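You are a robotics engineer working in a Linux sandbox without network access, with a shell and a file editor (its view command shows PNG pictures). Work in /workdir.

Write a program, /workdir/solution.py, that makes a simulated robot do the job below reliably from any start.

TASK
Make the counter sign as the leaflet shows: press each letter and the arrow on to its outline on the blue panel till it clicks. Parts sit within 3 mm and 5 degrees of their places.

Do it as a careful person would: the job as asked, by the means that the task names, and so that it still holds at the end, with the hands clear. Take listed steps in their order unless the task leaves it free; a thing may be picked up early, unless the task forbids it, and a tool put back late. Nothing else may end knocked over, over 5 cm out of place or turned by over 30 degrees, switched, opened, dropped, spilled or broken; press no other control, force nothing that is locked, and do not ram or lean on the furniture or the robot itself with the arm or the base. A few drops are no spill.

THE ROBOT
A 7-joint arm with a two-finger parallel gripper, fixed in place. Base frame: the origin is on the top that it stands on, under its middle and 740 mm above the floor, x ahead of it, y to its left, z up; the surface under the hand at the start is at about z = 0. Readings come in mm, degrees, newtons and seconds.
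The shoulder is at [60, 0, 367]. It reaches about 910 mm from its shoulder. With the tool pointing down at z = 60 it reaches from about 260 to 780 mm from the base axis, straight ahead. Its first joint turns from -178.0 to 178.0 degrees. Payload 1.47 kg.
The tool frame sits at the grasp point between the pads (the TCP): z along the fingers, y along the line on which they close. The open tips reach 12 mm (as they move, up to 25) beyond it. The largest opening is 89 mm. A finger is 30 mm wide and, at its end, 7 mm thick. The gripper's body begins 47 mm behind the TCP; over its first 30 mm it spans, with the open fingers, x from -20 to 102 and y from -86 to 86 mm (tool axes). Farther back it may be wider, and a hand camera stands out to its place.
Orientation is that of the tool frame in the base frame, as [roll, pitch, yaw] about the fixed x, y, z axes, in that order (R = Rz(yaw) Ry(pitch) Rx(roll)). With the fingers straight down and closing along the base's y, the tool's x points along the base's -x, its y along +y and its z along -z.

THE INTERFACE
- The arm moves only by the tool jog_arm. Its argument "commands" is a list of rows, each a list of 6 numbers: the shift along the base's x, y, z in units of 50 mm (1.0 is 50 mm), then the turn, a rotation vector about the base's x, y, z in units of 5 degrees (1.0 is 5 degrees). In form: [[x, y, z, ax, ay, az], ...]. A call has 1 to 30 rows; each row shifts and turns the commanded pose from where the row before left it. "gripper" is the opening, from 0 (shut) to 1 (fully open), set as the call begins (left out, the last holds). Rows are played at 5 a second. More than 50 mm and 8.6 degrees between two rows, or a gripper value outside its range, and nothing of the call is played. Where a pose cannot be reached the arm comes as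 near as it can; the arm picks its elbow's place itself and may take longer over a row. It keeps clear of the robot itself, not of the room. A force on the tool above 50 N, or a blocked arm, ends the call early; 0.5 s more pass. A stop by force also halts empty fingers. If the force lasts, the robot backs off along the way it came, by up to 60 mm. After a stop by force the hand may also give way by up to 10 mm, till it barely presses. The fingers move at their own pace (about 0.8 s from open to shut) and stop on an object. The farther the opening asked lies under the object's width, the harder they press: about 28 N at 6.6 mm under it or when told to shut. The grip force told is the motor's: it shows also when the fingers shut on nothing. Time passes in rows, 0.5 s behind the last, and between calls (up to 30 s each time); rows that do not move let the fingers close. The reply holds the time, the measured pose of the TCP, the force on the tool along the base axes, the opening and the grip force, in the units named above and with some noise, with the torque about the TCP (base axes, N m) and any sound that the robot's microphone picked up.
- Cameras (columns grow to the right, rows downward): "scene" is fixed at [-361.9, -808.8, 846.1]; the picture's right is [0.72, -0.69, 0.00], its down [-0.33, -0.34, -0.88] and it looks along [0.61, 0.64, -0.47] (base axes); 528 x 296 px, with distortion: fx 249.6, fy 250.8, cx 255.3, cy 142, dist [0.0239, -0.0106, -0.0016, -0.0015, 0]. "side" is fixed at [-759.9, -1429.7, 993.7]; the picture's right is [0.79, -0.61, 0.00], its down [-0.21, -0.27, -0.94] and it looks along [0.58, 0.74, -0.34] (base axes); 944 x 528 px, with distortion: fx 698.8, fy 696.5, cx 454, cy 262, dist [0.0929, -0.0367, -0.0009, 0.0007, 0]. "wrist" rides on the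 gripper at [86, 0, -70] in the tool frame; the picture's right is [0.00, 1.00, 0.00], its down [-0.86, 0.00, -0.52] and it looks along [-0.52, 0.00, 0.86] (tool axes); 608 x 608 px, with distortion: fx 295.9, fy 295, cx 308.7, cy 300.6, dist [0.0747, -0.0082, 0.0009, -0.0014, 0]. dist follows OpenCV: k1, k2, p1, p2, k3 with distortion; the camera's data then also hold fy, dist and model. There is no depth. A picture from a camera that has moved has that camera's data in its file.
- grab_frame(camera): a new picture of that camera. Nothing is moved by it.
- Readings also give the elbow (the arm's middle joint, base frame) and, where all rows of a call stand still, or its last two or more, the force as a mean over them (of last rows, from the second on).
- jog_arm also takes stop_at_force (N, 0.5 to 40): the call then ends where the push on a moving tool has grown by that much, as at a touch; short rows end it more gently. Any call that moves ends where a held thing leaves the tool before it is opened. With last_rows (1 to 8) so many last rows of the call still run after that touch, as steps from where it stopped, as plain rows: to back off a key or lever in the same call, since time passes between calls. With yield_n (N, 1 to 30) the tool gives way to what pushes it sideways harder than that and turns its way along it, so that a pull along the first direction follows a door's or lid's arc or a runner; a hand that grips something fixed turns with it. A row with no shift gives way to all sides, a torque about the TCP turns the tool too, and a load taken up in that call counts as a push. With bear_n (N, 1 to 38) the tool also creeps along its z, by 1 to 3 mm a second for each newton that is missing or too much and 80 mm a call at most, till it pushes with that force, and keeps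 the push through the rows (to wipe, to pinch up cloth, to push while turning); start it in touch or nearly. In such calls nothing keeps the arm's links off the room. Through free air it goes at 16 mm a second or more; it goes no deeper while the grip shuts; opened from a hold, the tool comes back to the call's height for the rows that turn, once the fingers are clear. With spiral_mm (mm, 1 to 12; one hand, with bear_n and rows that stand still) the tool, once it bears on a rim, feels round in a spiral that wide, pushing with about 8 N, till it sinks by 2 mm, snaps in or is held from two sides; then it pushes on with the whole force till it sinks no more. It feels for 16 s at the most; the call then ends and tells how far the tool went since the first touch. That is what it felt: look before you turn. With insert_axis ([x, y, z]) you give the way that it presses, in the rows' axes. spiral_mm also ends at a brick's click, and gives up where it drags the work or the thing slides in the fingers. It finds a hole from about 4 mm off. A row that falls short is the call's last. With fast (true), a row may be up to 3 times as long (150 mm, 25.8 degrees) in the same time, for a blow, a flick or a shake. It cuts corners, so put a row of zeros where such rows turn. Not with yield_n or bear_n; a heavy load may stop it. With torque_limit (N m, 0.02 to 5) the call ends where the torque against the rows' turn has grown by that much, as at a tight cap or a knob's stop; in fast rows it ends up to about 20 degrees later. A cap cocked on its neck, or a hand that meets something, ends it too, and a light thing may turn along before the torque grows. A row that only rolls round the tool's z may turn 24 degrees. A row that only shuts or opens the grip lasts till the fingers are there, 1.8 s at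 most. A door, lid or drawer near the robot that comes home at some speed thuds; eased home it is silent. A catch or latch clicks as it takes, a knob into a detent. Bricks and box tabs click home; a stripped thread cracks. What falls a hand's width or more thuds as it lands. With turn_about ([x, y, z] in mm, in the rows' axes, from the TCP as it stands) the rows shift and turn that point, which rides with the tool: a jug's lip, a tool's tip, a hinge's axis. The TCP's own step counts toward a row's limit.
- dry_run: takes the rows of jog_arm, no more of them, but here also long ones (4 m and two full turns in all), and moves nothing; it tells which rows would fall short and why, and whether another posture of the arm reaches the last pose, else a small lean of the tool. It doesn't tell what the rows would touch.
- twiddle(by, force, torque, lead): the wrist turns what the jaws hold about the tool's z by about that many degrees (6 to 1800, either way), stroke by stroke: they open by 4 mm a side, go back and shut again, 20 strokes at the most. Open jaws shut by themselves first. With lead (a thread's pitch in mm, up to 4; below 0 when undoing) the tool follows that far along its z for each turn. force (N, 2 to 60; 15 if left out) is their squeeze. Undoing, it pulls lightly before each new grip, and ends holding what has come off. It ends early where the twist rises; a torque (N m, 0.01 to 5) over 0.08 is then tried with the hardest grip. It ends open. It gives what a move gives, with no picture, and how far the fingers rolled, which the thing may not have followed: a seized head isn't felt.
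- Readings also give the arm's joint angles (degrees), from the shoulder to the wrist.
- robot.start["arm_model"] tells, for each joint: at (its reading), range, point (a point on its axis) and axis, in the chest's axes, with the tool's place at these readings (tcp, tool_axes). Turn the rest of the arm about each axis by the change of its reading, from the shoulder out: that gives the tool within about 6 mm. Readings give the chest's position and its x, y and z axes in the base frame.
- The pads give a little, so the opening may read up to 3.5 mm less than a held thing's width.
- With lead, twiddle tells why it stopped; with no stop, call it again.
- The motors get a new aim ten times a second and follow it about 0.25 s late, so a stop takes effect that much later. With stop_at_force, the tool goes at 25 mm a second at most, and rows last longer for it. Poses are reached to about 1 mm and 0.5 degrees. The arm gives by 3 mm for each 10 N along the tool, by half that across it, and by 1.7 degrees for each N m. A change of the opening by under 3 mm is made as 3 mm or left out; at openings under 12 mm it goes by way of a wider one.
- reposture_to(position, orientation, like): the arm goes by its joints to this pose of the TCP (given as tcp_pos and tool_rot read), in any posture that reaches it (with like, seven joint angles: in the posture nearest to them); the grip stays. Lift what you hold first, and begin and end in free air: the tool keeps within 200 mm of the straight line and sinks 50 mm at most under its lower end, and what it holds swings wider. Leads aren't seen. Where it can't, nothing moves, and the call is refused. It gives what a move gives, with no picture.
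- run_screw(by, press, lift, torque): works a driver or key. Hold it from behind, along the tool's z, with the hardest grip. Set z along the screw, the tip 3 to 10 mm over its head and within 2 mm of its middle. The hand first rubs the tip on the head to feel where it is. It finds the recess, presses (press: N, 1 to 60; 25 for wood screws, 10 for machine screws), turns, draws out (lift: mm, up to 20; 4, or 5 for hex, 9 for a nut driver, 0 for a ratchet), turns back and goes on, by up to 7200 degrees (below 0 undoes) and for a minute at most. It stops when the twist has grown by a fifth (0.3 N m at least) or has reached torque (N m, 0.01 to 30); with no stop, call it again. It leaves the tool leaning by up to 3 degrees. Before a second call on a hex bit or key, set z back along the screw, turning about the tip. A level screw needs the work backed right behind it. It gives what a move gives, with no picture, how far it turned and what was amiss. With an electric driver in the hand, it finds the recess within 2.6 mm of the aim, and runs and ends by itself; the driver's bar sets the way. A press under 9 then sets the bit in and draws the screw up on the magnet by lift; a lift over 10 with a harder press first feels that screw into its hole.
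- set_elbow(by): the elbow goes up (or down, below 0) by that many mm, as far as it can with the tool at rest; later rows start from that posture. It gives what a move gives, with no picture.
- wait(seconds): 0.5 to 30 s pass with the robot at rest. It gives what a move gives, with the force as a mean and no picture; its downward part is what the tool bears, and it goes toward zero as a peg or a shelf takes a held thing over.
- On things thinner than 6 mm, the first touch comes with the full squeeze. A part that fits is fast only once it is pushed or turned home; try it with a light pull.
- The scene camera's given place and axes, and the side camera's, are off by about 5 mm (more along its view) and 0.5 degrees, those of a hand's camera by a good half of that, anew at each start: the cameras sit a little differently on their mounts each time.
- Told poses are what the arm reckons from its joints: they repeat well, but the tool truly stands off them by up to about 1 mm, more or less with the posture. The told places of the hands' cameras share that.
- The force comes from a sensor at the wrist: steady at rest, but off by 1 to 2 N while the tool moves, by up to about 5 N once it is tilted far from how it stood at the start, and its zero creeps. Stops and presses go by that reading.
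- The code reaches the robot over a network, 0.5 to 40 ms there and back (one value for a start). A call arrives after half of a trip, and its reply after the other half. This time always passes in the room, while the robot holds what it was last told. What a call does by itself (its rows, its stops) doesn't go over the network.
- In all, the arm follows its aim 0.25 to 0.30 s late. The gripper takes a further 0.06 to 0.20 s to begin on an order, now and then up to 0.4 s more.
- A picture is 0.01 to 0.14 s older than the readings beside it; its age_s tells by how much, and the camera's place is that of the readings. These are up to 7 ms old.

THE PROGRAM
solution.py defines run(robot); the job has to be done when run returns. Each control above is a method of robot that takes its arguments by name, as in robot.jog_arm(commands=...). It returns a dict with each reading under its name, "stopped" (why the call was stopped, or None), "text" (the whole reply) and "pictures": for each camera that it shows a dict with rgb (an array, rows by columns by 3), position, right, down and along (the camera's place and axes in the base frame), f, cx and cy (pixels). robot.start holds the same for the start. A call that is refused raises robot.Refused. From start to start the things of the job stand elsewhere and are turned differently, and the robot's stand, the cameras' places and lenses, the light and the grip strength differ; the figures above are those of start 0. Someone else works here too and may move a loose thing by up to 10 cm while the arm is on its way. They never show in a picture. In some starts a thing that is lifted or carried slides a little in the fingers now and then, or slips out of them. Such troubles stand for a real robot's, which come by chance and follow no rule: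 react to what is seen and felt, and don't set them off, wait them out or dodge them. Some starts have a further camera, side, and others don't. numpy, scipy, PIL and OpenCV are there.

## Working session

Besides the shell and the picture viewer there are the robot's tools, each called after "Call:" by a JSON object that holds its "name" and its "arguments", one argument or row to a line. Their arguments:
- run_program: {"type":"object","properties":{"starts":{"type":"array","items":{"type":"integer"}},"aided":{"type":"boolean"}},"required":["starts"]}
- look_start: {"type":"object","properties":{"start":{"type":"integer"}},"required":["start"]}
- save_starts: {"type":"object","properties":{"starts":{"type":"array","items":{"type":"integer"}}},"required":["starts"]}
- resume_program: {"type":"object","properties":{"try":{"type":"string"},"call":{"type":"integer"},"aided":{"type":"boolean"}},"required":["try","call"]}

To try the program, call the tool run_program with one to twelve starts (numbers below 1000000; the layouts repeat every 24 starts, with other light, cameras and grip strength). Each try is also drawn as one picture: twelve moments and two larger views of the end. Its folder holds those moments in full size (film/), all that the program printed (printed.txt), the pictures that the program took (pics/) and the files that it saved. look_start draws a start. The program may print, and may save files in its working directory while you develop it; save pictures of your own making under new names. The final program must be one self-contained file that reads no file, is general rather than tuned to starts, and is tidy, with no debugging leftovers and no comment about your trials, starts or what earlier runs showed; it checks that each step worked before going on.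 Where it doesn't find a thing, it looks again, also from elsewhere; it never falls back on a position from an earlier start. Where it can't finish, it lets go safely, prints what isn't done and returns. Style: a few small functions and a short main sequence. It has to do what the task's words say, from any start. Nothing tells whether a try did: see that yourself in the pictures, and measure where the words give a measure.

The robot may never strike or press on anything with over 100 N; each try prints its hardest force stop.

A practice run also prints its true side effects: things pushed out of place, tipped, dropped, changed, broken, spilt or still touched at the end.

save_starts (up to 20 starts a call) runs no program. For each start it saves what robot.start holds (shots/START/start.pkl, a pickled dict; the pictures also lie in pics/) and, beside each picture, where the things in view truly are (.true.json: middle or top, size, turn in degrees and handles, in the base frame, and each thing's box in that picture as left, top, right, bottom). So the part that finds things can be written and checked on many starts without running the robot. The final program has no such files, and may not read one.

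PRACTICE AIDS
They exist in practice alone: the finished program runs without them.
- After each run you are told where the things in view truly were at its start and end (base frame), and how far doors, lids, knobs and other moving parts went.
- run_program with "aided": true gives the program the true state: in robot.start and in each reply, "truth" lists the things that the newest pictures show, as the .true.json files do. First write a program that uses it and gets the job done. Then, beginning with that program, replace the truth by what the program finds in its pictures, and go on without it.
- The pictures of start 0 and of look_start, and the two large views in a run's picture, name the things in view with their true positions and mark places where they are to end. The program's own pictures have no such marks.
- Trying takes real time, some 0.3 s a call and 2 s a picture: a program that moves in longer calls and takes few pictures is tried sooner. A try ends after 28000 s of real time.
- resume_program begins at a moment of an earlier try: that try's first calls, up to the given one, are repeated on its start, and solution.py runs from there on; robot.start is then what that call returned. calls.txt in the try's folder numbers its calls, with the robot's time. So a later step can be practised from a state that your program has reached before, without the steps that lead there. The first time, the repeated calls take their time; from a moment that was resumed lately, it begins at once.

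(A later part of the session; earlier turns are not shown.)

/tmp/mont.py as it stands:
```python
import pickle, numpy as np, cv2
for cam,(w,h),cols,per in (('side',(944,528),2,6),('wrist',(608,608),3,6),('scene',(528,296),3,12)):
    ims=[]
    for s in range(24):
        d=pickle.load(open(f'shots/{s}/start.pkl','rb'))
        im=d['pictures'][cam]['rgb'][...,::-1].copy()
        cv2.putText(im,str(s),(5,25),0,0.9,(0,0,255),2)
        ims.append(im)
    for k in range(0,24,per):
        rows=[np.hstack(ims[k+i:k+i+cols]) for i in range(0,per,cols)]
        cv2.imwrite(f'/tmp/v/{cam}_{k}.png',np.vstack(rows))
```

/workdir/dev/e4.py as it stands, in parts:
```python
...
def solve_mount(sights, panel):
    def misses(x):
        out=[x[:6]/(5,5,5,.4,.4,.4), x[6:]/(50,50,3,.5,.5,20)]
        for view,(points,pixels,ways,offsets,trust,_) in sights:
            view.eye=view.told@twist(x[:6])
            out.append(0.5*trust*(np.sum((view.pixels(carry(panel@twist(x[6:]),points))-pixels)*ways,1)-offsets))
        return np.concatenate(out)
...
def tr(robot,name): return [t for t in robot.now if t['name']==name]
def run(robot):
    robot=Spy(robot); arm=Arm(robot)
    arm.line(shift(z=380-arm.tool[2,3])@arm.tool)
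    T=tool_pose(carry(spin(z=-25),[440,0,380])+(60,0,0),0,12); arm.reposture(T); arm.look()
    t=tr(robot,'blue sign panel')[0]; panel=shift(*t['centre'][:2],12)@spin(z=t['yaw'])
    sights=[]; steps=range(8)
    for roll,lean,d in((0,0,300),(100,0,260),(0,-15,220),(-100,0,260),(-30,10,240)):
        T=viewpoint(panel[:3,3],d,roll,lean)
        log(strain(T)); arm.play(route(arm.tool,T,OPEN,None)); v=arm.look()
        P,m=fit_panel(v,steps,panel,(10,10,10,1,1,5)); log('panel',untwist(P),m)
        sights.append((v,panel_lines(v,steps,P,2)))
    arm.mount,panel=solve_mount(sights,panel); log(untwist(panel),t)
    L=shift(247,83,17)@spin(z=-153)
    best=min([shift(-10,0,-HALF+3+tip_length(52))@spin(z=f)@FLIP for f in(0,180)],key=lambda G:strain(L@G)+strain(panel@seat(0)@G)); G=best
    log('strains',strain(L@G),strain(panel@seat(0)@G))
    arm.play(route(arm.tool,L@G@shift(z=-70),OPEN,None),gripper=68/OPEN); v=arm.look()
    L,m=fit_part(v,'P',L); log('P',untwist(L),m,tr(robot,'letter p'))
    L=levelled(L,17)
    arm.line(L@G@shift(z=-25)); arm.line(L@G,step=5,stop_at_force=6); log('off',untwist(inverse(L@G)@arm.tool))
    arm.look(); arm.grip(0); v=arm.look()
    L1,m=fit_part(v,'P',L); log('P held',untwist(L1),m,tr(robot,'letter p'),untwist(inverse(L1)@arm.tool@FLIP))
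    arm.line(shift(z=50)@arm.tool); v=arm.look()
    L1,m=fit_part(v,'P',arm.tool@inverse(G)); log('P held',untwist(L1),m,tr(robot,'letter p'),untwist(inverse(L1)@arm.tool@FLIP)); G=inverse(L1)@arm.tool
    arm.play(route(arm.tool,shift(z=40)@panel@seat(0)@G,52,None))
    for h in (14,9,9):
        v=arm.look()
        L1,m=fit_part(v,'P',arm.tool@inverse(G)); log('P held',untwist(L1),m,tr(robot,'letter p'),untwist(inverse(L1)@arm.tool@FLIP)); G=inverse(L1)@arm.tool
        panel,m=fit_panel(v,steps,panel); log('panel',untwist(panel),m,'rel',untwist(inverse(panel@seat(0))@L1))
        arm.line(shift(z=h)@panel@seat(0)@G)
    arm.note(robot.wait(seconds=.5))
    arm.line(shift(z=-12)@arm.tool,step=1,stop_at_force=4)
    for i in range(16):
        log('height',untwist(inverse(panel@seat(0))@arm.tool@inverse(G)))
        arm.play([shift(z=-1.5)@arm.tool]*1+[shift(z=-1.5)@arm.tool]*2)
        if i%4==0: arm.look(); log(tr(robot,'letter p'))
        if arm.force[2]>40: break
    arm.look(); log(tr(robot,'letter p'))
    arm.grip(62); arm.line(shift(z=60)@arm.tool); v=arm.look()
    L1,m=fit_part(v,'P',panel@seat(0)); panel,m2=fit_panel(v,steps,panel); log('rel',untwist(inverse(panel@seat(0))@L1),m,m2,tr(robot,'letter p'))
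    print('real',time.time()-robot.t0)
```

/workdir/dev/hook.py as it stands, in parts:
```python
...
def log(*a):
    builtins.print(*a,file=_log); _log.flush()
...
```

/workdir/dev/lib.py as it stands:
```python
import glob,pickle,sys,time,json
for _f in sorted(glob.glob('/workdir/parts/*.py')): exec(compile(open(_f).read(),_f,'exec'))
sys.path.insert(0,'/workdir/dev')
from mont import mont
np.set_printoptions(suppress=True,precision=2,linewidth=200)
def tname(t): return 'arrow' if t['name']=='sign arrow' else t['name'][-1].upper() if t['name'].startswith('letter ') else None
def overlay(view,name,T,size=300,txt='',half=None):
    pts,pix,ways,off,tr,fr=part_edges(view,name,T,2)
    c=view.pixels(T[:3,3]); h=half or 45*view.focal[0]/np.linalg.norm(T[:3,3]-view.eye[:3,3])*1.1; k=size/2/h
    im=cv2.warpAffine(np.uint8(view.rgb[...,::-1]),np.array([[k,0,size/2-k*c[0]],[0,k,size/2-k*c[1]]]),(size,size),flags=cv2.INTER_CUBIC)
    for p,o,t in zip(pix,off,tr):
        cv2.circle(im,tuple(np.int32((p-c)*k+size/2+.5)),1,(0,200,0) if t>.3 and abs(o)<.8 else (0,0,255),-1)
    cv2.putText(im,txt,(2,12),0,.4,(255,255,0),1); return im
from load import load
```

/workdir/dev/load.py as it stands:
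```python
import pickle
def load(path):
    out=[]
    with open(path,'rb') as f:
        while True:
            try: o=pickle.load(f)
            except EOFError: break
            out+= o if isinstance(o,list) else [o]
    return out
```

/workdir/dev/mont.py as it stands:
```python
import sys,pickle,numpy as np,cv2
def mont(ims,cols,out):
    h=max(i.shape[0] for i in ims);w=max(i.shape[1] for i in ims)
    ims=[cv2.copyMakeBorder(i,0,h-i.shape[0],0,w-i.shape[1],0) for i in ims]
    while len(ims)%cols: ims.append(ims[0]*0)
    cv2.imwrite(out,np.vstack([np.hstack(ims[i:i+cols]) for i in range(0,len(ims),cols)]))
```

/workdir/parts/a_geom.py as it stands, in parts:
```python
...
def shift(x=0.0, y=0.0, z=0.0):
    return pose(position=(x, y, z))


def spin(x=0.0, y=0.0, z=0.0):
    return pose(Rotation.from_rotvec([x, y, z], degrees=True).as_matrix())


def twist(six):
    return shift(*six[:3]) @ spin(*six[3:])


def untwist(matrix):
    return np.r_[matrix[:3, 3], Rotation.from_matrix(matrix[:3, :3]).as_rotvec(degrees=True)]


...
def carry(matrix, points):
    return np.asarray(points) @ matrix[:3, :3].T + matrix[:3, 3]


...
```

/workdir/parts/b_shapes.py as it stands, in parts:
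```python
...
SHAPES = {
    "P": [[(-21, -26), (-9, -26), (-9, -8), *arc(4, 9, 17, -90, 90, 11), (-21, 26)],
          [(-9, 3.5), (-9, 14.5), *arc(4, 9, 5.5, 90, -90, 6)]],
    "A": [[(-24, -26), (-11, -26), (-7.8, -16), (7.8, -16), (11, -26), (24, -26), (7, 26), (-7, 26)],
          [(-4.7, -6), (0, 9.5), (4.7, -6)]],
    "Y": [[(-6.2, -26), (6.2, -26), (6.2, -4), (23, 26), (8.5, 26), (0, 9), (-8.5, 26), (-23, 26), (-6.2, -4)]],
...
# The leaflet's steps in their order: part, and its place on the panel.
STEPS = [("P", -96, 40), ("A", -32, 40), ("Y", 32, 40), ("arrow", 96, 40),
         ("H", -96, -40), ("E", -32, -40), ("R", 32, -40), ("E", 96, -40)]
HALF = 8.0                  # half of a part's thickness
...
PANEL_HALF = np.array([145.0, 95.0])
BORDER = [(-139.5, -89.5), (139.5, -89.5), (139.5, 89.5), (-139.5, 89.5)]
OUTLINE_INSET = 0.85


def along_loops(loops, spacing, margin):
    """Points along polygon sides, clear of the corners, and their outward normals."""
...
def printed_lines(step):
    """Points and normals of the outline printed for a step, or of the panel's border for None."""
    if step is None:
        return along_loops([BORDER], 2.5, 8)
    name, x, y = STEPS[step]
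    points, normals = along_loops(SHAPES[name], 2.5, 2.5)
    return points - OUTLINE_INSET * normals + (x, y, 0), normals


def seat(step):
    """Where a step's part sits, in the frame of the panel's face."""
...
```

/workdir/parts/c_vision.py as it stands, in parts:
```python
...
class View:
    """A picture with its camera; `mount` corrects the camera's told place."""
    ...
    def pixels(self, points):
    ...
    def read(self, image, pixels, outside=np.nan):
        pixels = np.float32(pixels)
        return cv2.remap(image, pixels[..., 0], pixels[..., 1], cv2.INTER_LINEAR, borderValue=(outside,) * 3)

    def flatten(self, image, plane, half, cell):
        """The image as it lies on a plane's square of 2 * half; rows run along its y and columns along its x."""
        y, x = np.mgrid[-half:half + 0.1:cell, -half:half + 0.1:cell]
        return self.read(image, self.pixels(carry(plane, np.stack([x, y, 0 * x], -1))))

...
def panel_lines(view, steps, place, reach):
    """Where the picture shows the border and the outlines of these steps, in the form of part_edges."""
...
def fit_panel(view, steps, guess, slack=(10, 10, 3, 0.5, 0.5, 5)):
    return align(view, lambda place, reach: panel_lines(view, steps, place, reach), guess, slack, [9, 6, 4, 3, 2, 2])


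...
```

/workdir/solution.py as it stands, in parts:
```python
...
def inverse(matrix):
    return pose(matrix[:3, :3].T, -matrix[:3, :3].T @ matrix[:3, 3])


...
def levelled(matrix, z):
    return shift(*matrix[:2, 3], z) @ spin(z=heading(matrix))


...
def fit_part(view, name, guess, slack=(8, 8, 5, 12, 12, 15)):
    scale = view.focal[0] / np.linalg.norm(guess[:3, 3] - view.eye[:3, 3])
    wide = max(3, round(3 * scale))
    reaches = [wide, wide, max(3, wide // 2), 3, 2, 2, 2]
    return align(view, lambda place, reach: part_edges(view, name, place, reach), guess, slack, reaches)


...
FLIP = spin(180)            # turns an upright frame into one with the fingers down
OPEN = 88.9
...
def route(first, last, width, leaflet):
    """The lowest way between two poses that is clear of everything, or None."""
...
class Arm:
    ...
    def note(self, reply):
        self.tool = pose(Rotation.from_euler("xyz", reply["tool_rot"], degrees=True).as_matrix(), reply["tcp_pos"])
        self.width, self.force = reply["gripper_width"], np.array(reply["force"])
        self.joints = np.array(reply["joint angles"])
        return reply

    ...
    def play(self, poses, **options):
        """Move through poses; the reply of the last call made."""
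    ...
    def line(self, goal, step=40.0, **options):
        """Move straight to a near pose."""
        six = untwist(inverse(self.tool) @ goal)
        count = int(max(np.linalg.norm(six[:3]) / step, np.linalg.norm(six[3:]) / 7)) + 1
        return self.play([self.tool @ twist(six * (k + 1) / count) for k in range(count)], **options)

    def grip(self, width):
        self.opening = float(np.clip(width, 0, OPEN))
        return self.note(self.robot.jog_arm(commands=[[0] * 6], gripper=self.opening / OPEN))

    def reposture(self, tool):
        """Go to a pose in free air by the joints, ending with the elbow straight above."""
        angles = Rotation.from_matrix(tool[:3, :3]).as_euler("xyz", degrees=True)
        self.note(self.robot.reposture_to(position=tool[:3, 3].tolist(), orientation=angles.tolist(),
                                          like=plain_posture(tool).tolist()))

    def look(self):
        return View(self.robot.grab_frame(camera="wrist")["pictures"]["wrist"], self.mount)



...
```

View /tmp/m.png

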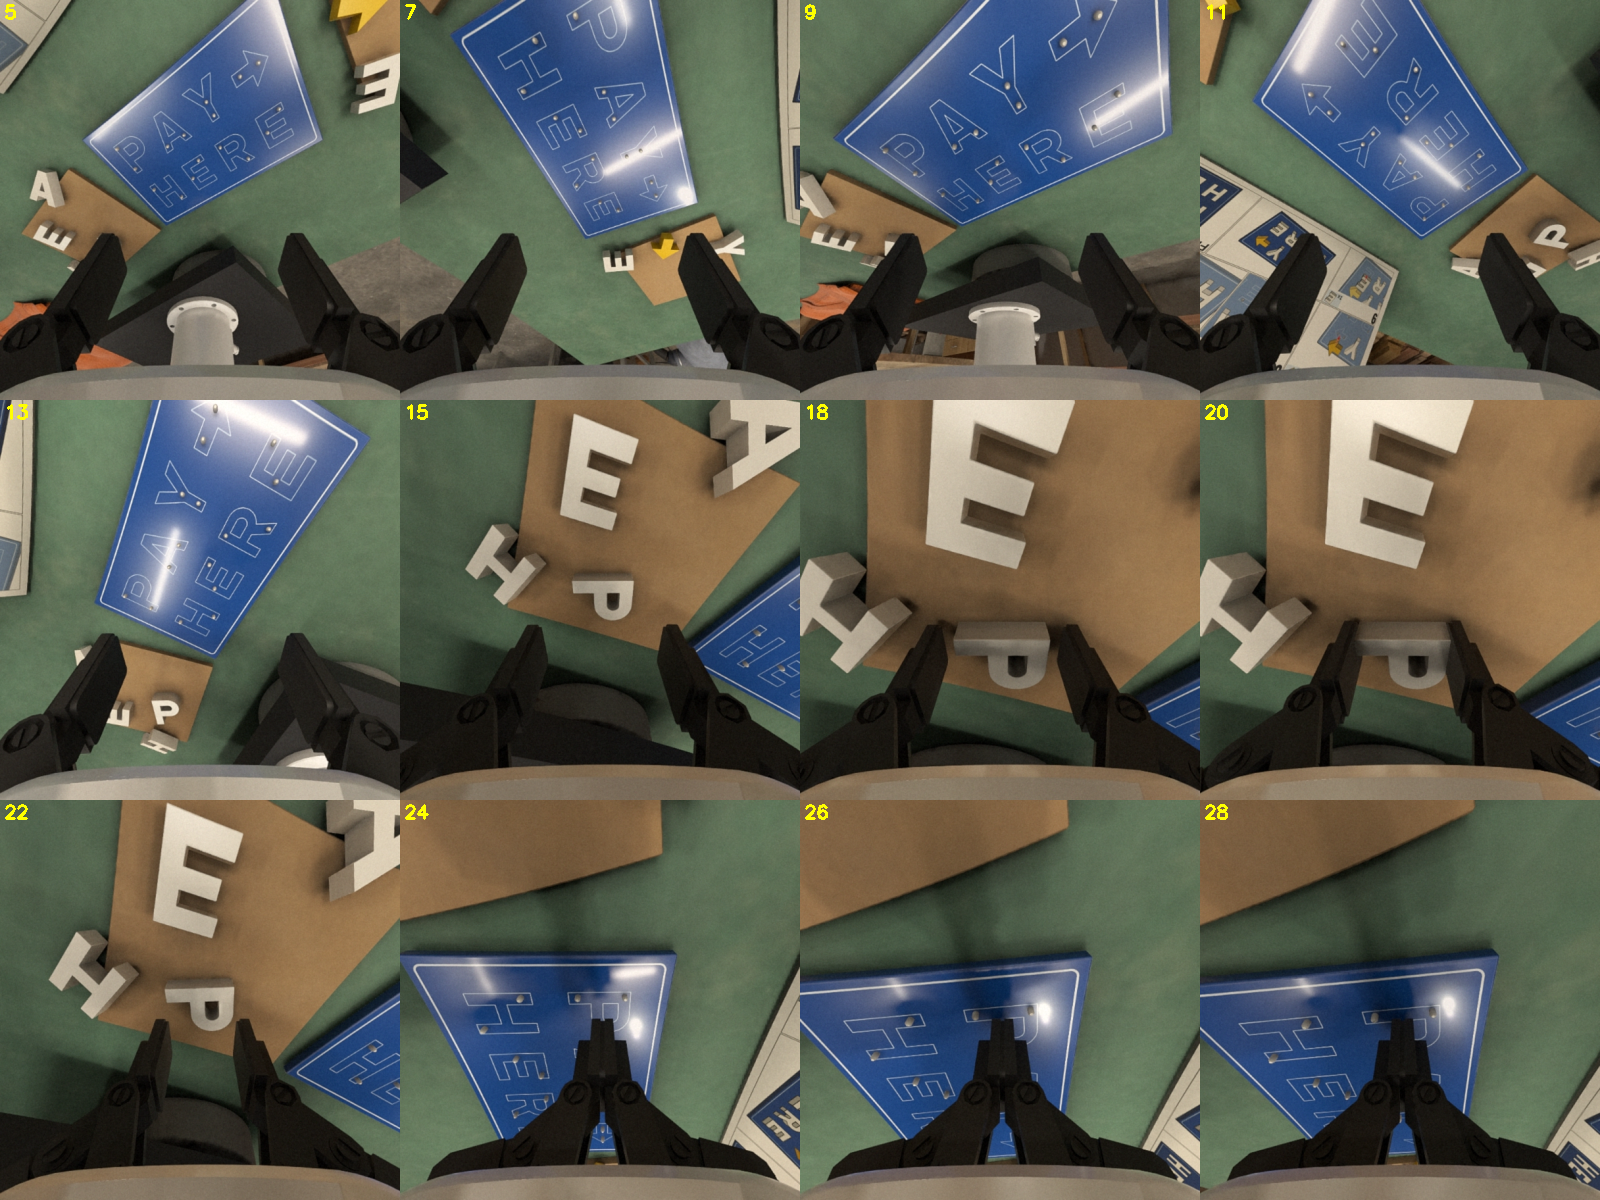

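```bash
cd /workdir && cat > /tmp/pm.py <<'EOF'
exec(open('/workdir/dev/lib.py').read())
steps=range(8)
data=[]
for d,ids in (('007_start24',None),('005_start1',range(4,17)),('004_start0',range(6,11))):
    for i,sh in enumerate(load(f'/workdir/runs/{d}/shots.pkl')):
        if ids is not None and i not in ids: continue
        t=[t for t in (sh.get('truth') or []) if t['name']=='blue sign panel']
        if not t: continue
        t=t[0]; v=View(sh['pic']); P=shift(*t['centre'][:2],12)@spin(z=t['yaw'])
        P,m=fit_panel(v,steps,P,(10,10,10,2,2,5)); P,m=fit_panel(v,steps,P,(10,10,10,2,2,5))
        e=panel_lines(v,steps,P,2)
        print(d,i,untwist(P),round(m,2),len(e[0]),t['centre'],t['yaw'],'dist',round(v.eye[2,3]-12))
        if m>.4 and len(e[0])>500: data.append((d,v,P,e))
pickle.dump([(d,v.told,v.focal,v.centre,v.dist,P,e) for d,v,P,e in data],open('/tmp/pm.pkl','wb'))
EOF
python3 /tmp/pm.py
```

```text
007_start24 0 [ 286.3  -191.32    8.55    0.27   -0.67  -96.62] 0.73 959 [286.0, -191.0, 9.0] -97.0 dist 454
007_start24 1 [ 288.58 -191.37    9.87    0.63   -0.51  -96.79] 0.77 954 [286.0, -191.0, 9.0] -97.0 dist 291
007_start24 2 [ 287.46 -189.35    9.91   -0.19   -0.25  -96.78] 0.76 888 [286.0, -191.0, 9.0] -97.0 dist 252
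007_start24 3 [ 288.68 -191.57   11.08    0.51   -0.59  -96.74] 0.73 886 [286.0, -191.0, 9.0] -97.0 dist 190
007_start24 4 [ 286.79 -192.48   10.33   -0.23    0.45  -96.8 ] 0.78 914 [286.0, -191.0, 9.0] -97.0 dist 251
007_start24 5 [ 288.66 -192.52   10.38    0.06    0.43  -96.73] 0.77 892 [286.0, -191.0, 9.0] -97.0 dist 238
007_start24 6 [ 289.08 -194.38   11.81   -0.03   -0.21  -96.64] 0.91 293 [286.0, -191.0, 9.0] -97.0 dist 163
007_start24 7 [ 289.5  -192.98   13.4     0.07    0.17  -96.97] 0.43 85 [286.0, -191.0, 9.0] -97.0 dist 93
007_start24 8 [ 289.34 -193.49   13.18    0.07    0.13  -96.86] 0.55 85 [286.0, -191.0, 9.0] -97.0 dist 93
007_start24 9 [ 289.26 -194.1    12.12    0.04   -0.12  -96.66] 0.95 230 [286.0, -191.0, 9.0] -97.0 dist 143
007_start24 10 [ 286.16 -191.26   12.07   -0.16   -0.15  -96.65] 0.52 959 [286.0, -191.0, 9.0] -97.0 dist 136
007_start24 11 [ 286.29 -191.46   12.44   -0.1    -0.07  -96.72] 0.46 951 [286.0, -191.0, 9.0] -97.0 dist 105
007_start24 12 [ 286.03 -191.13   12.47   -0.1    -0.01  -96.73] 0.45 947 [286.0, -191.0, 9.0] -97.0 dist 97
007_start24 13 [ 286.12 -192.03   13.32   -0.55   -0.79  -96.61] 0.35 951 [286.0, -191.0, 9.0] -97.0 dist 90
007_start24 14 [ 286.2  -191.46   13.05   -0.24   -0.55  -96.61] 0.38 950 [286.0, -191.0, 9.0] -97.0 dist 91
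007_start24 15 [ 286.17 -191.22   12.99   -0.18   -0.3   -96.66] 0.43 950 [286.0, -191.0, 9.0] -97.0 dist 91
007_start24 16 [ 286.16 -191.22   12.99   -0.18   -0.3   -96.67] 0.43 950 [286.0, -191.0, 9.0] -97.0 dist 91
007_start24 17 [ 286.65 -191.14   12.08   -0.     -0.19  -96.86] 0.67 959 [287.0, -191.0, 9.0] -97.0 dist 136
005_start1 4 [452.28 -61.84  13.9   -0.01   0.06 137.38] 0.69 959 [451.0, -67.0, 9.0] 137.0 dist 230
005_start1 5 [456.1  -65.08  13.64  -0.37   0.27 137.33] 0.72 959 [451.0, -67.0, 9.0] 137.0 dist 260
005_start1 6 [456.55 -69.19  13.24  -0.62  -0.28 137.52] 0.69 936 [451.0, -67.0, 9.0] 137.0 dist 230
005_start1 7 [453.06 -73.31  12.63  -0.6   -0.43 137.53] 0.72 957 [451.0, -67.0, 9.0] 137.0 dist 250
005_start1 8 [454.98 -66.21  14.43   0.21   0.12 137.46] 0.31 959 [451.0, -67.0, 9.0] 137.0 dist 201
005_start1 9 [456.65 -69.12  12.52  -0.48   0.07 137.41] 0.74 959 [451.0, -67.0, 9.0] 137.0 dist 300
005_start1 10 [454.54 -56.34  14.82   0.09  -0.01 137.4 ] 0.64 948 [458.0, -53.0, 9.0] 138.0 dist 170
005_start1 11 [499.16  23.56  12.65   0.01  -0.62 142.2 ] 0.37 703 [494.0, 23.0, 9.0] 142.0 dist 221
005_start1 12 [497.06  20.96  11.65   0.13  -0.69 142.14] 0.42 888 [494.0, 23.0, 9.0] 142.0 dist 240
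005_start1 13 [491.92  26.54   9.96  -3.01   1.19 142.04] 0.29 379 [494.0, 23.0, 9.0] 142.0 dist 140
005_start1 14 [494.18  26.9   11.1   -1.3    0.57 141.46] 0.6 138 [494.0, 23.0, 9.0] 142.0 dist 140
005_start1 15 [494.85  23.18   7.56  -0.65  -0.44 141.96] 0.19 497 [494.0, 23.0, 9.0] 142.0 dist 140
005_start1 16 [493.41  25.73  13.61   0.65  -0.24 142.24] 0.54 197 [494.0, 23.0, 9.0] 142.0 dist 140
004_start0 6 [ 285.99 -186.82    8.99   -1.03    0.6   -96.43] 0.75 938 [286.0, -191.0, 9.0] -97.0 dist 258
004_start0 7 [ 285.98 -186.16   10.46   -0.76    0.47  -96.35] 0.66 847 [286.0, -191.0, 9.0] -97.0 dist 179
004_start0 8 [ 285.97 -185.74   10.99   -0.46    0.31  -96.31] 0.64 704 [286.0, -191.0, 9.0] -97.0 dist 128
004_start0 9 [ 286.43 -186.56   11.56   -0.77    0.2   -96.34] 0.71 608 [286.0, -191.0, 9.0] -97.0 dist 128
004_start0 10 [ 285.19 -191.07   10.34   -0.41   -0.07  -96.42] 0.33 567 [286.0, -191.0, 9.0] -97.0 dist 128
```

```bash
cd /workdir && cat > /tmp/pm2.py <<'EOF'
exec(open('/workdir/dev/lib.py').read())
steps=range(8)
runs=(('007_start24',[0,1,2,3,4,5,6,9,10,11,12,17]),('005_start1',range(4,10)),('004_start0',range(6,10)))
views=[]
for r,(d,ids) in enumerate(runs):
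    S=load(f'/workdir/runs/{d}/shots.pkl')
    for i in ids:
        sh=S[i]; t=[t for t in sh['truth'] if t['name']=='blue sign panel'][0]; v=View(sh['pic']); P0=shift(*t['centre'][:2],12)@spin(z=t['yaw'])
        P,m=fit_panel(v,steps,P0,(10,10,10,2,2,5)); P,m=fit_panel(v,steps,P,(10,10,10,2,2,5))
        groups=[]
        pts,nrm=map(np.vstack,zip(*map(printed_lines,[None,*steps]))); g=np.concatenate([[k]*len(printed_lines(s)[0]) for k,s in enumerate([None,*steps])])
        e=panel_lines(v,steps,P,3)
        idx=np.array([np.where((pts==p).all(1))[0][0] for p in e[0]])
        ok=e[4]>.9
        if i in(10,11,12) and r==0: ok&=(e[1][:,1]<300)|(abs(e[1][:,0]-304)>150)&(e[1][:,1]<450)
        views.append((r,v,idx[ok],e[1][ok]+e[2][ok]*e[3][ok,None],e[2][ok],P0))
nv=len(views)
def model(y):
    p=pts.copy()
    b=g==0; p[b]+=nrm[b]*np.where(abs(nrm[b,:1])>.5,y[0],y[1])
    for k in range(8):
        m=g==k+1; c=np.array([*STEPS[k][1:],0]); p[m]=c+(p[m]-c)*(1+y[2]/100)+nrm[m]*y[3]+(y[4+2*k],y[5+2*k],0)
    return p
def f(x,detail=False):
    y=x[:20]; p=model(y); out=[y/5]; R=x[20:20+39].reshape(3,13); V=x[59:].reshape(nv,6); det=[]
    out+=[(R[:,:6]/(5,5,5,.5,.5,.5)).ravel(),(R[:,6:12]/(5,5,.3,.05,.05,3)).ravel(),R[:,12]/FS,(V/(.4,.4,.4,.05,.05,.05)).ravel()]
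    for k,(r,v,idx,pix,ways,P0) in enumerate(views):
        v.eye=v.told@twist(R[r,:6])@twist(V[k]); f0=v.focal.copy(); v.focal=f0*(1+R[r,12]/100)
        e=np.sum((v.pixels(carry(P0@twist(R[r,6:12]),p[idx]))-pix)*ways,1); v.focal=f0; det.append(e)
        out.append(np.sign(e)*np.sqrt(np.log1p((e/.4)**2))*.6)
    return det if detail else np.concatenate(out)
for FS in (1e-3,1.):
    r=least_squares(f,np.zeros(59+6*nv),max_nfev=25); x=r.x
    print('cost',r.cost,'border',x[:2],'scale,inset',x[2:4],'\nslots',x[4:20].reshape(8,2).T); print(x[20:59].reshape(3,13)); print('view rms',x[59:].reshape(-1,6).std(0))
    print([round(float(np.median(abs(e))),2) for e in f(x,True)])
pickle.dump(x,open('/tmp/pmx.pkl','wb'))
EOF
time python3 /tmp/pm2.py
```

```text
cost 790.7733649797179 border [-1.71 -1.69] scale,inset [-1.72  0.03] 
slots [[ 1.13  0.31 -0.55 -0.91  1.15  0.25  0.43 -1.46]
 [-0.75 -0.62 -0.81 -0.71  0.96  0.97  0.93  0.95]]
[[ 0.53  0.89  3.17 -0.02  0.01  0.09 -0.04  1.09  0.06  0.05  0.01  0.13  0.  ]
 [ 2.34  3.15  5.45 -0.17 -0.05  0.08 -0.21 -0.28  0.02 -0.03  0.02  0.35  0.  ]
 [-2.82 -0.52  1.06 -0.2   0.14  0.29 -2.6  -0.49  0.   -0.01  0.01  0.44  0.  ]]
view rms [0.2  0.36 0.13 0.02 0.02 0.04]
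[0.15, 0.1, 0.12, 0.11, 0.11, 0.11, 0.08, 0.08, 0.12, 0.06, 0.07, 0.13, 0.12, 0.09, 0.11, 0.09, 0.2, 0.13, 0.11, 0.14, 0.17, 0.17]
cost 780.8417518770157 border [-1.8  -1.73] scale,inset [-1.77  0.03] 
slots [[ 1.2   0.34 -0.58 -0.98  1.21  0.28  0.41 -1.51]
 [-0.75 -0.63 -0.81 -0.72  0.98  0.99  0.95  0.96]]
[[ 0.53  0.81  3.06 -0.04  0.01  0.09 -0.12  1.07  0.05  0.06  0.01  0.13  0.13]
 [ 2.32  2.99  5.06 -0.2  -0.05  0.08 -0.21 -0.3   0.02 -0.03  0.03  0.35  0.23]
 [-2.84 -0.54  0.49 -0.28  0.19  0.21 -2.7  -0.19  0.   -0.02  0.01  0.53  0.52]]
view rms [0.21 0.37 0.15 0.02 0.02 0.04]
[0.14, 0.1, 0.12, 0.11, 0.1, 0.11, 0.08, 0.08, 0.11, 0.06, 0.07, 0.13, 0.12, 0.09, 0.11, 0.09, 0.21, 0.13, 0.12, 0.14, 0.17, 0.17]
real	0m32.522s
user	0m41.349s
sys	0m0.419s
```

```bash
cd /workdir && python3 - <<'EOF'
import re
p='parts/b_shapes.py'; s=open(p).read()
s=s.replace('''BORDER = [(-139.5, -89.5), (139.5, -89.5), (139.5, 89.5), (-139.5, 89.5)]
OUTLINE_INSET = 0.85
''','''BORDER = [(-139.7, -89.7), (139.7, -89.7), (139.7, 89.7), (-139.7, 89.7)]
OUTLINE_INSET = 0.85
PRINT_SCALE = np.array([286 / 290, 186 / 190, 1])       # the print stops short of the panel's rim
''')
s=s.replace('''    if step is None:
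        return along_loops([BORDER], 2.5, 8)
    name, x, y = STEPS[step]
    points, normals = along_loops(SHAPES[name], 2.5, 2.5)
    return points - OUTLINE_INSET * normals + (x, y, 0), normals
''','''    if step is None:
        points, normals = along_loops([BORDER], 2.5, 8)
    else:
        name, x, y = STEPS[step]
        points, normals = along_loops(SHAPES[name], 2.5, 2.5)
        points = points - OUTLINE_INSET * normals + (x, y, 0)
    return points * PRINT_SCALE, normals
''')
open(p,'w').write(s)
EOF
sed -i 's/for FS in (1e-3,1.):/for FS in (1e-3,):/' /tmp/pm2.py
cat >> /tmp/pm2.py <<'EOF'
# residual per polygon side, and rectified mean picture
R=x[20:59].reshape(3,13); V=x[59:].reshape(nv,6); x0=x.copy(); x0[:20]=0
det=f(x0,True); acc=[[] for _ in pts]; out=[]
for z in (0,5.5):
  stack=[]
  for k,((r,v,idx,pix,ways,P0),e) in enumerate(zip(views,det)):
    v.eye=v.told@twist(R[r,:6])@twist(V[k]); P=P0@twist(R[r,6:12])
    if z==0:
        sc=np.sum((v.pixels(carry(P,pts[idx]+.1*nrm[idx]))-v.pixels(carry(P,pts[idx])))*ways,1)/.1
        for i,a,b in zip(idx,e,sc): acc[i].append(-a/b)
    if not(r==0 and k>5): stack.append(v.flatten(v.ink,P@shift(z=z),150,.2)[250:-250])
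  out.append(np.nanmedian(stack,0)[::-1])
for k in range(9):
    m=np.where(g==k)[0]; sides={}
    for i in m: sides.setdefault(tuple(np.round(nrm[i,:2],2))+(round(float((pts[i]-((0,0,0) if k==0 else (*STEPS[k-1][1:],0)))@nrm[i])),),[]).extend(acc[i])
    print(k,' '.join(f'{a[0]:.1f},{a[1]:.1f}@{a[2]}:{np.median(b):+.1f}' for a,b in sides.items() if b))
cv2.imwrite('/tmp/m.png',np.uint8(np.clip(out[1]*1.8-30,0,255))[150:-150,100:-100])
np.save('/tmp/studs.npy',out[1])
EOF
time python3 /tmp/pm2.py 2>&1 | grep -v Warn
```

```text
cost 557.1326639995464 border [ 0.   -0.02] scale,inset [0.1  0.02] 
slots [[-0.12 -0.11 -0.1   0.42 -0.17 -0.13  0.91 -0.07]
 [ 0.1   0.14  0.11  0.13  0.11  0.13  0.11  0.13]]
[[ 0.5   0.85  3.2  -0.03  0.02  0.09 -0.06  1.1   0.06  0.05  0.    0.13  0.  ]
 [ 2.72  3.93  5.61 -0.16 -0.02  0.02  0.18  0.47  0.02 -0.03  0.01  0.4   0.  ]
 [-2.84 -0.51  1.1  -0.2   0.15  0.29 -2.62 -0.47  0.   -0.01  0.01  0.44  0.  ]]
view rms [0.16 0.13 0.12 0.01 0.02 0.04]
[0.14, 0.08, 0.1, 0.1, 0.08, 0.08, 0.06, 0.07, 0.09, 0.05, 0.07, 0.11, 0.1, 0.07, 0.08, 0.07, 0.08, 0.1, 0.1, 0.12, 0.13, 0.13]
0 0.0,-1.0@88:-0.0 1.0,0.0@138:-0.0 0.0,1.0@88:-0.0 -1.0,0.0@138:+0.0
1 0.0,-1.0@25:-0.1 1.0,0.0@-8:+0.0 0.0,-1.0@8:-0.1 0.2,-1.0@9:-0.1 0.5,-0.9@11:-0.0 0.7,-0.7@14:-0.0 0.9,-0.5@17:+0.2 1.0,-0.2@20:+0.1 1.0,0.2@22:+0.2 0.9,0.5@24:+0.3 0.7,0.7@25:+0.2 0.5,0.9@25:+0.1 0.2,1.0@24:+0.2 0.0,1.0@24:+0.1 -1.0,0.0@19:+0.3 0.0,-1.0@-14:-0.2 -0.3,-0.9@-15:-0.3 -0.8,-0.6@-15:-0.1 -1.0,0.0@-11:+0.0 -0.8,0.6@-6:+0.0 -0.3,0.9@0:-0.0 0.0,1.0@2:+0.1
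2 0.0,-1.0@25:-0.1 0.9,-0.3@-3:-0.1 0.0,-1.0@16:-0.1 -0.9,-0.3@-4:+0.1 0.9,0.3@14:-0.0 0.0,1.0@24:+0.1 -0.9,0.3@13:+0.2 1.0,-0.3@-3:-0.1 -1.0,-0.3@-4:+0.1 0.0,1.0@-8:+0.1
3 0.0,-1.0@25:-0.1 1.0,0.0@5:-0.1 0.9,-0.5@6:-0.2 0.9,-0.5@7:-0.1 0.0,1.0@24:+0.0 -0.9,0.5@3:+0.2 0.9,0.5@2:+0.0 -0.9,-0.5@7:+0.0 -1.0,0.0@6:+0.1
4 0.0,-1.0@8:-0.1 -1.0,0.0@1:-0.4 0.7,-0.7@15:+0.2 0.7,0.7@14:+0.5 0.0,1.0@6:+0.1 -1.0,0.0@24:-0.3
5 0.0,-1.0@24:-0.1 1.0,0.0@-8:+0.0 0.0,-1.0@4:-0.1 -1.0,0.0@-11:+0.3 1.0,0.0@21:-0.1 0.0,1.0@25:+0.1 0.0,1.0@5:+0.1 -1.0,0.0@19:+0.3
6 0.0,-1.0@24:-0.1 1.0,0.0@18:-0.1 0.0,1.0@-14:+0.0 1.0,0.0@-7:+0.0 0.0,-1.0@4:-0.1 1.0,0.0@14:-0.1 0.0,1.0@5:+0.1 0.0,-1.0@-15:-0.2 0.0,1.0@25:+0.1 -1.0,0.0@17:+0.2
7 0.0,-1.0@24:-0.2 1.0,0.0@-11:+1.0 0.0,-1.0@6:-0.1 -0.9,-0.5@5:-0.8 0.9,0.5@6:+0.9 0.6,-0.8@10:+0.7 0.8,-0.6@12:+0.9 0.9,-0.3@15:+1.1 1.0,-0.0@18:+1.1 1.0,0.2@21:+1.1 0.8,0.5@23:+1.0 0.7,0.7@25:+0.8 0.4,0.9@25:+0.6 0.1,1.0@26:+0.3 0.0,1.0@25:+0.1 -1.0,0.0@21:-0.8 0.0,-1.0@-16:-0.1 -0.3,-0.9@-16:-0.6 -0.8,-0.6@-14:-0.9 -1.0,0.0@-9:-0.9 -0.8,0.6@-2:-0.8 -0.3,0.9@2:-0.4 0.0,1.0@3:+0.1
8 0.0,-1.0@24:-0.2 1.0,0.0@17:+0.1 0.0,1.0@-14:+0.0 1.0,0.0@-9:+0.0 0.0,-1.0@4:-0.2 1.0,0.0@13:+0.2 0.0,1.0@5:+0.1 0.0,-1.0@-15:-0.3 0.0,1.0@25:+0.1 -1.0,0.0@19:+0.2
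real	0m22.437s
user	0m24.059s
sys	0m2.029s
```

View /tmp/m.png

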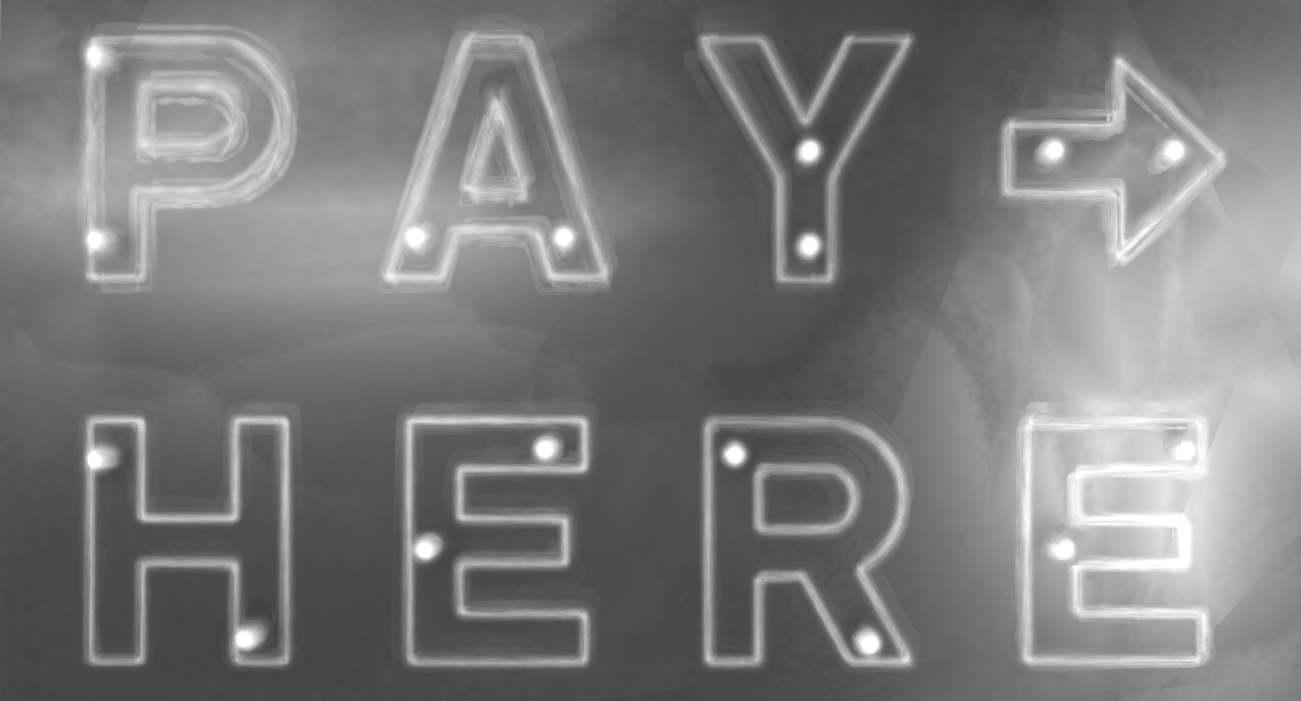

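```bash
cd /workdir && sed -i 's/("arrow", 96, 40)/("arrow", 96.5, 40)/; s/("R", 32, -40)/("R", 33, -40)/' parts/b_shapes.py && python3 - <<'EOF'
p='dev/e4.py'; s=open(p).read()
s=s.replace("x[6:]/(50,50,3,.5,.5,20)","x[6:]/(50,50,.3,.1,.1,20)")
s=s.replace("(0,0,300),(100,0,260),(0,-15,220),(-100,0,260),(-30,10,240)","(-100,0,260),(0,-15,220),(100,0,260)")
a=s.index("    arm.play(route(arm.tool,L@G@shift(z=-70)"); b=s.index("    arm.play(route(arm.tool,shift(z=40)")
s=s[:a]+'''    arm.reposture(L@G@shift(z=-70))
    for attempt in range(3):
        arm.line(L@G@shift(z=-70),gripper=68/OPEN); arm.grip(68); v=arm.look()
        L,m=fit_part(v,'P',L); log('P',untwist(L),m,tr(robot,'letter p'))
        L=levelled(L,17)
        arm.line(L@G@shift(z=-25)); arm.line(L@G,step=5,stop_at_force=6); log('off',untwist(inverse(L@G)@arm.tool))
        arm.grip(0)
        r=arm.line(shift(z=50)@arm.tool,step=15)
        if not r['stopped']: break
    v=arm.look()
    L1,m=fit_part(v,'P',arm.tool@inverse(G)); log('P held',untwist(L1),m,tr(robot,'letter p'),untwist(inverse(L1)@arm.tool@FLIP)); G=inverse(L1)@arm.tool
'''+s[b:]
s=s.replace("for h in (14,9,9):","for h in (9,9):").replace("        if i%4==0: arm.look(); log(tr(robot,'letter p'))\n","        if i in(0,5): arm.look(); log(tr(robot,'letter p'))\n")
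s=s.replace("arm.play([shift(z=-1.5)@arm.tool]*1+[shift(z=-1.5)@arm.tool]*2)","arm.note(robot.jog_arm(commands=[[0,0,-1.5/50,0,0,0],[0]*6,[0]*6]))")
open(p,'w').write(s)
EOF
cat parts/*.py dev/hook.py dev/e4.py > solution.py
```

```text
(no output)
```

Call:
{"name": "run_program", "arguments": {
  "starts": [24,48],
  "aided": true
}}

```text
start 24: the program ran to its end; ended at 55 s after 47 calls; force stops 1, the hardest at 50 N; side effects: none; picture: runs/008_start24/film.png
truly, at the start (base frame, mm): blue sign panel middle [286.0, -191.0, 9.0], turned -97.0 degrees; letter p middle [247.0, 83.0, 17.0], turned -153.0 degrees; letter a middle [388.0, 45.0, 15.0], turned -140.0 degrees; letter y middle [373.0, -446.0, 17.0], turned -99.0 degrees; sign arrow middle [288.0, -400.0, 17.0], turned -123.0 degrees; letter h middle [237.0, 169.0, 16.0], turned 71.0 degrees; letter e middle [327.0, 128.0, 17.0], turned -79.0 degrees; letter r middle [321.0, -532.0, 17.0], turned 118.0 degrees; letter e middle [203.0, -391.0, 17.0], turned 67.0 degrees; counter sign leaflet middle [576.0, -247.0, 133.0], turned -93.0 degrees; left letter board middle [287.0, 80.0, 5.0], turned -84.0 degrees
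truly, at the end (base frame, mm): blue sign panel middle [286.0, -191.0, 9.0], turned -97.0 degrees; letter p middle [338.0, -100.0, 21.0], turned -97.0 degrees; letter a middle [388.0, 45.0, 15.0], turned -140.0 degrees; letter y middle [373.0, -446.0, 17.0], turned -99.0 degrees; sign arrow middle [288.0, -400.0, 17.0], turned -123.0 degrees; letter h middle [237.0, 169.0, 16.0], turned 71.0 degrees; letter e middle [327.0, 128.0, 17.0], turned -79.0 degrees; letter r middle [321.0, -532.0, 17.0], turned 118.0 degrees; letter e middle [203.0, -391.0, 17.0], turned 67.0 degrees; left letter board middle [287.0, 80.0, 5.0], turned -84.0 degrees; counter sign leaflet middle [576.0, -247.0, 133.0], turned -93.0 degrees; right letter board middle [290.0, -475.0, 5.0], turned -90.0 degrees
real 85.44776368141174

start 48: the program ran to its end; ended at 57 s after 47 calls; force stops 1, the hardest at 50 N; side effects: none; picture: runs/008_start48/film.png
truly, at the start (base frame, mm): blue sign panel middle [286.0, -191.0, 9.0], turned -97.0 degrees; letter p middle [247.0, 83.0, 17.0], turned -153.0 degrees; letter a middle [388.0, 45.0, 15.0], turned -140.0 degrees; letter y middle [373.0, -446.0, 17.0], turned -99.0 degrees; sign arrow middle [288.0, -400.0, 17.0], turned -123.0 degrees; letter h middle [237.0, 169.0, 16.0], turned 71.0 degrees; letter e middle [327.0, 128.0, 17.0], turned -79.0 degrees; letter r middle [321.0, -532.0, 17.0], turned 118.0 degrees; letter e middle [203.0, -391.0, 17.0], turned 67.0 degrees; counter sign leaflet middle [576.0, -247.0, 133.0], turned -93.0 degrees; right letter board middle [290.0, -475.0, 5.0], turned -90.0 degrees
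truly, at the end (base frame, mm): blue sign panel middle [286.0, -190.0, 9.0], turned -97.0 degrees; letter p middle [337.0, -100.0, 20.0], turned -97.0 degrees; letter a middle [388.0, 45.0, 15.0], turned -140.0 degrees; letter y middle [373.0, -446.0, 17.0], turned -99.0 degrees; sign arrow middle [288.0, -400.0, 17.0], turned -123.0 degrees; letter h middle [237.0, 169.0, 16.0], turned 71.0 degrees; letter e middle [327.0, 128.0, 17.0], turned -79.0 degrees; letter r middle [321.0, -532.0, 17.0], turned 118.0 degrees; letter e middle [203.0, -391.0, 17.0], turned 67.0 degrees; left letter board middle [287.0, 80.0, 5.0], turned -84.0 degrees; counter sign leaflet middle [576.0, -247.0, 133.0], turned -93.0 degrees; right letter board middle [290.0, -475.0, 5.0], turned -90.0 degrees
real 82.38669610023499
```

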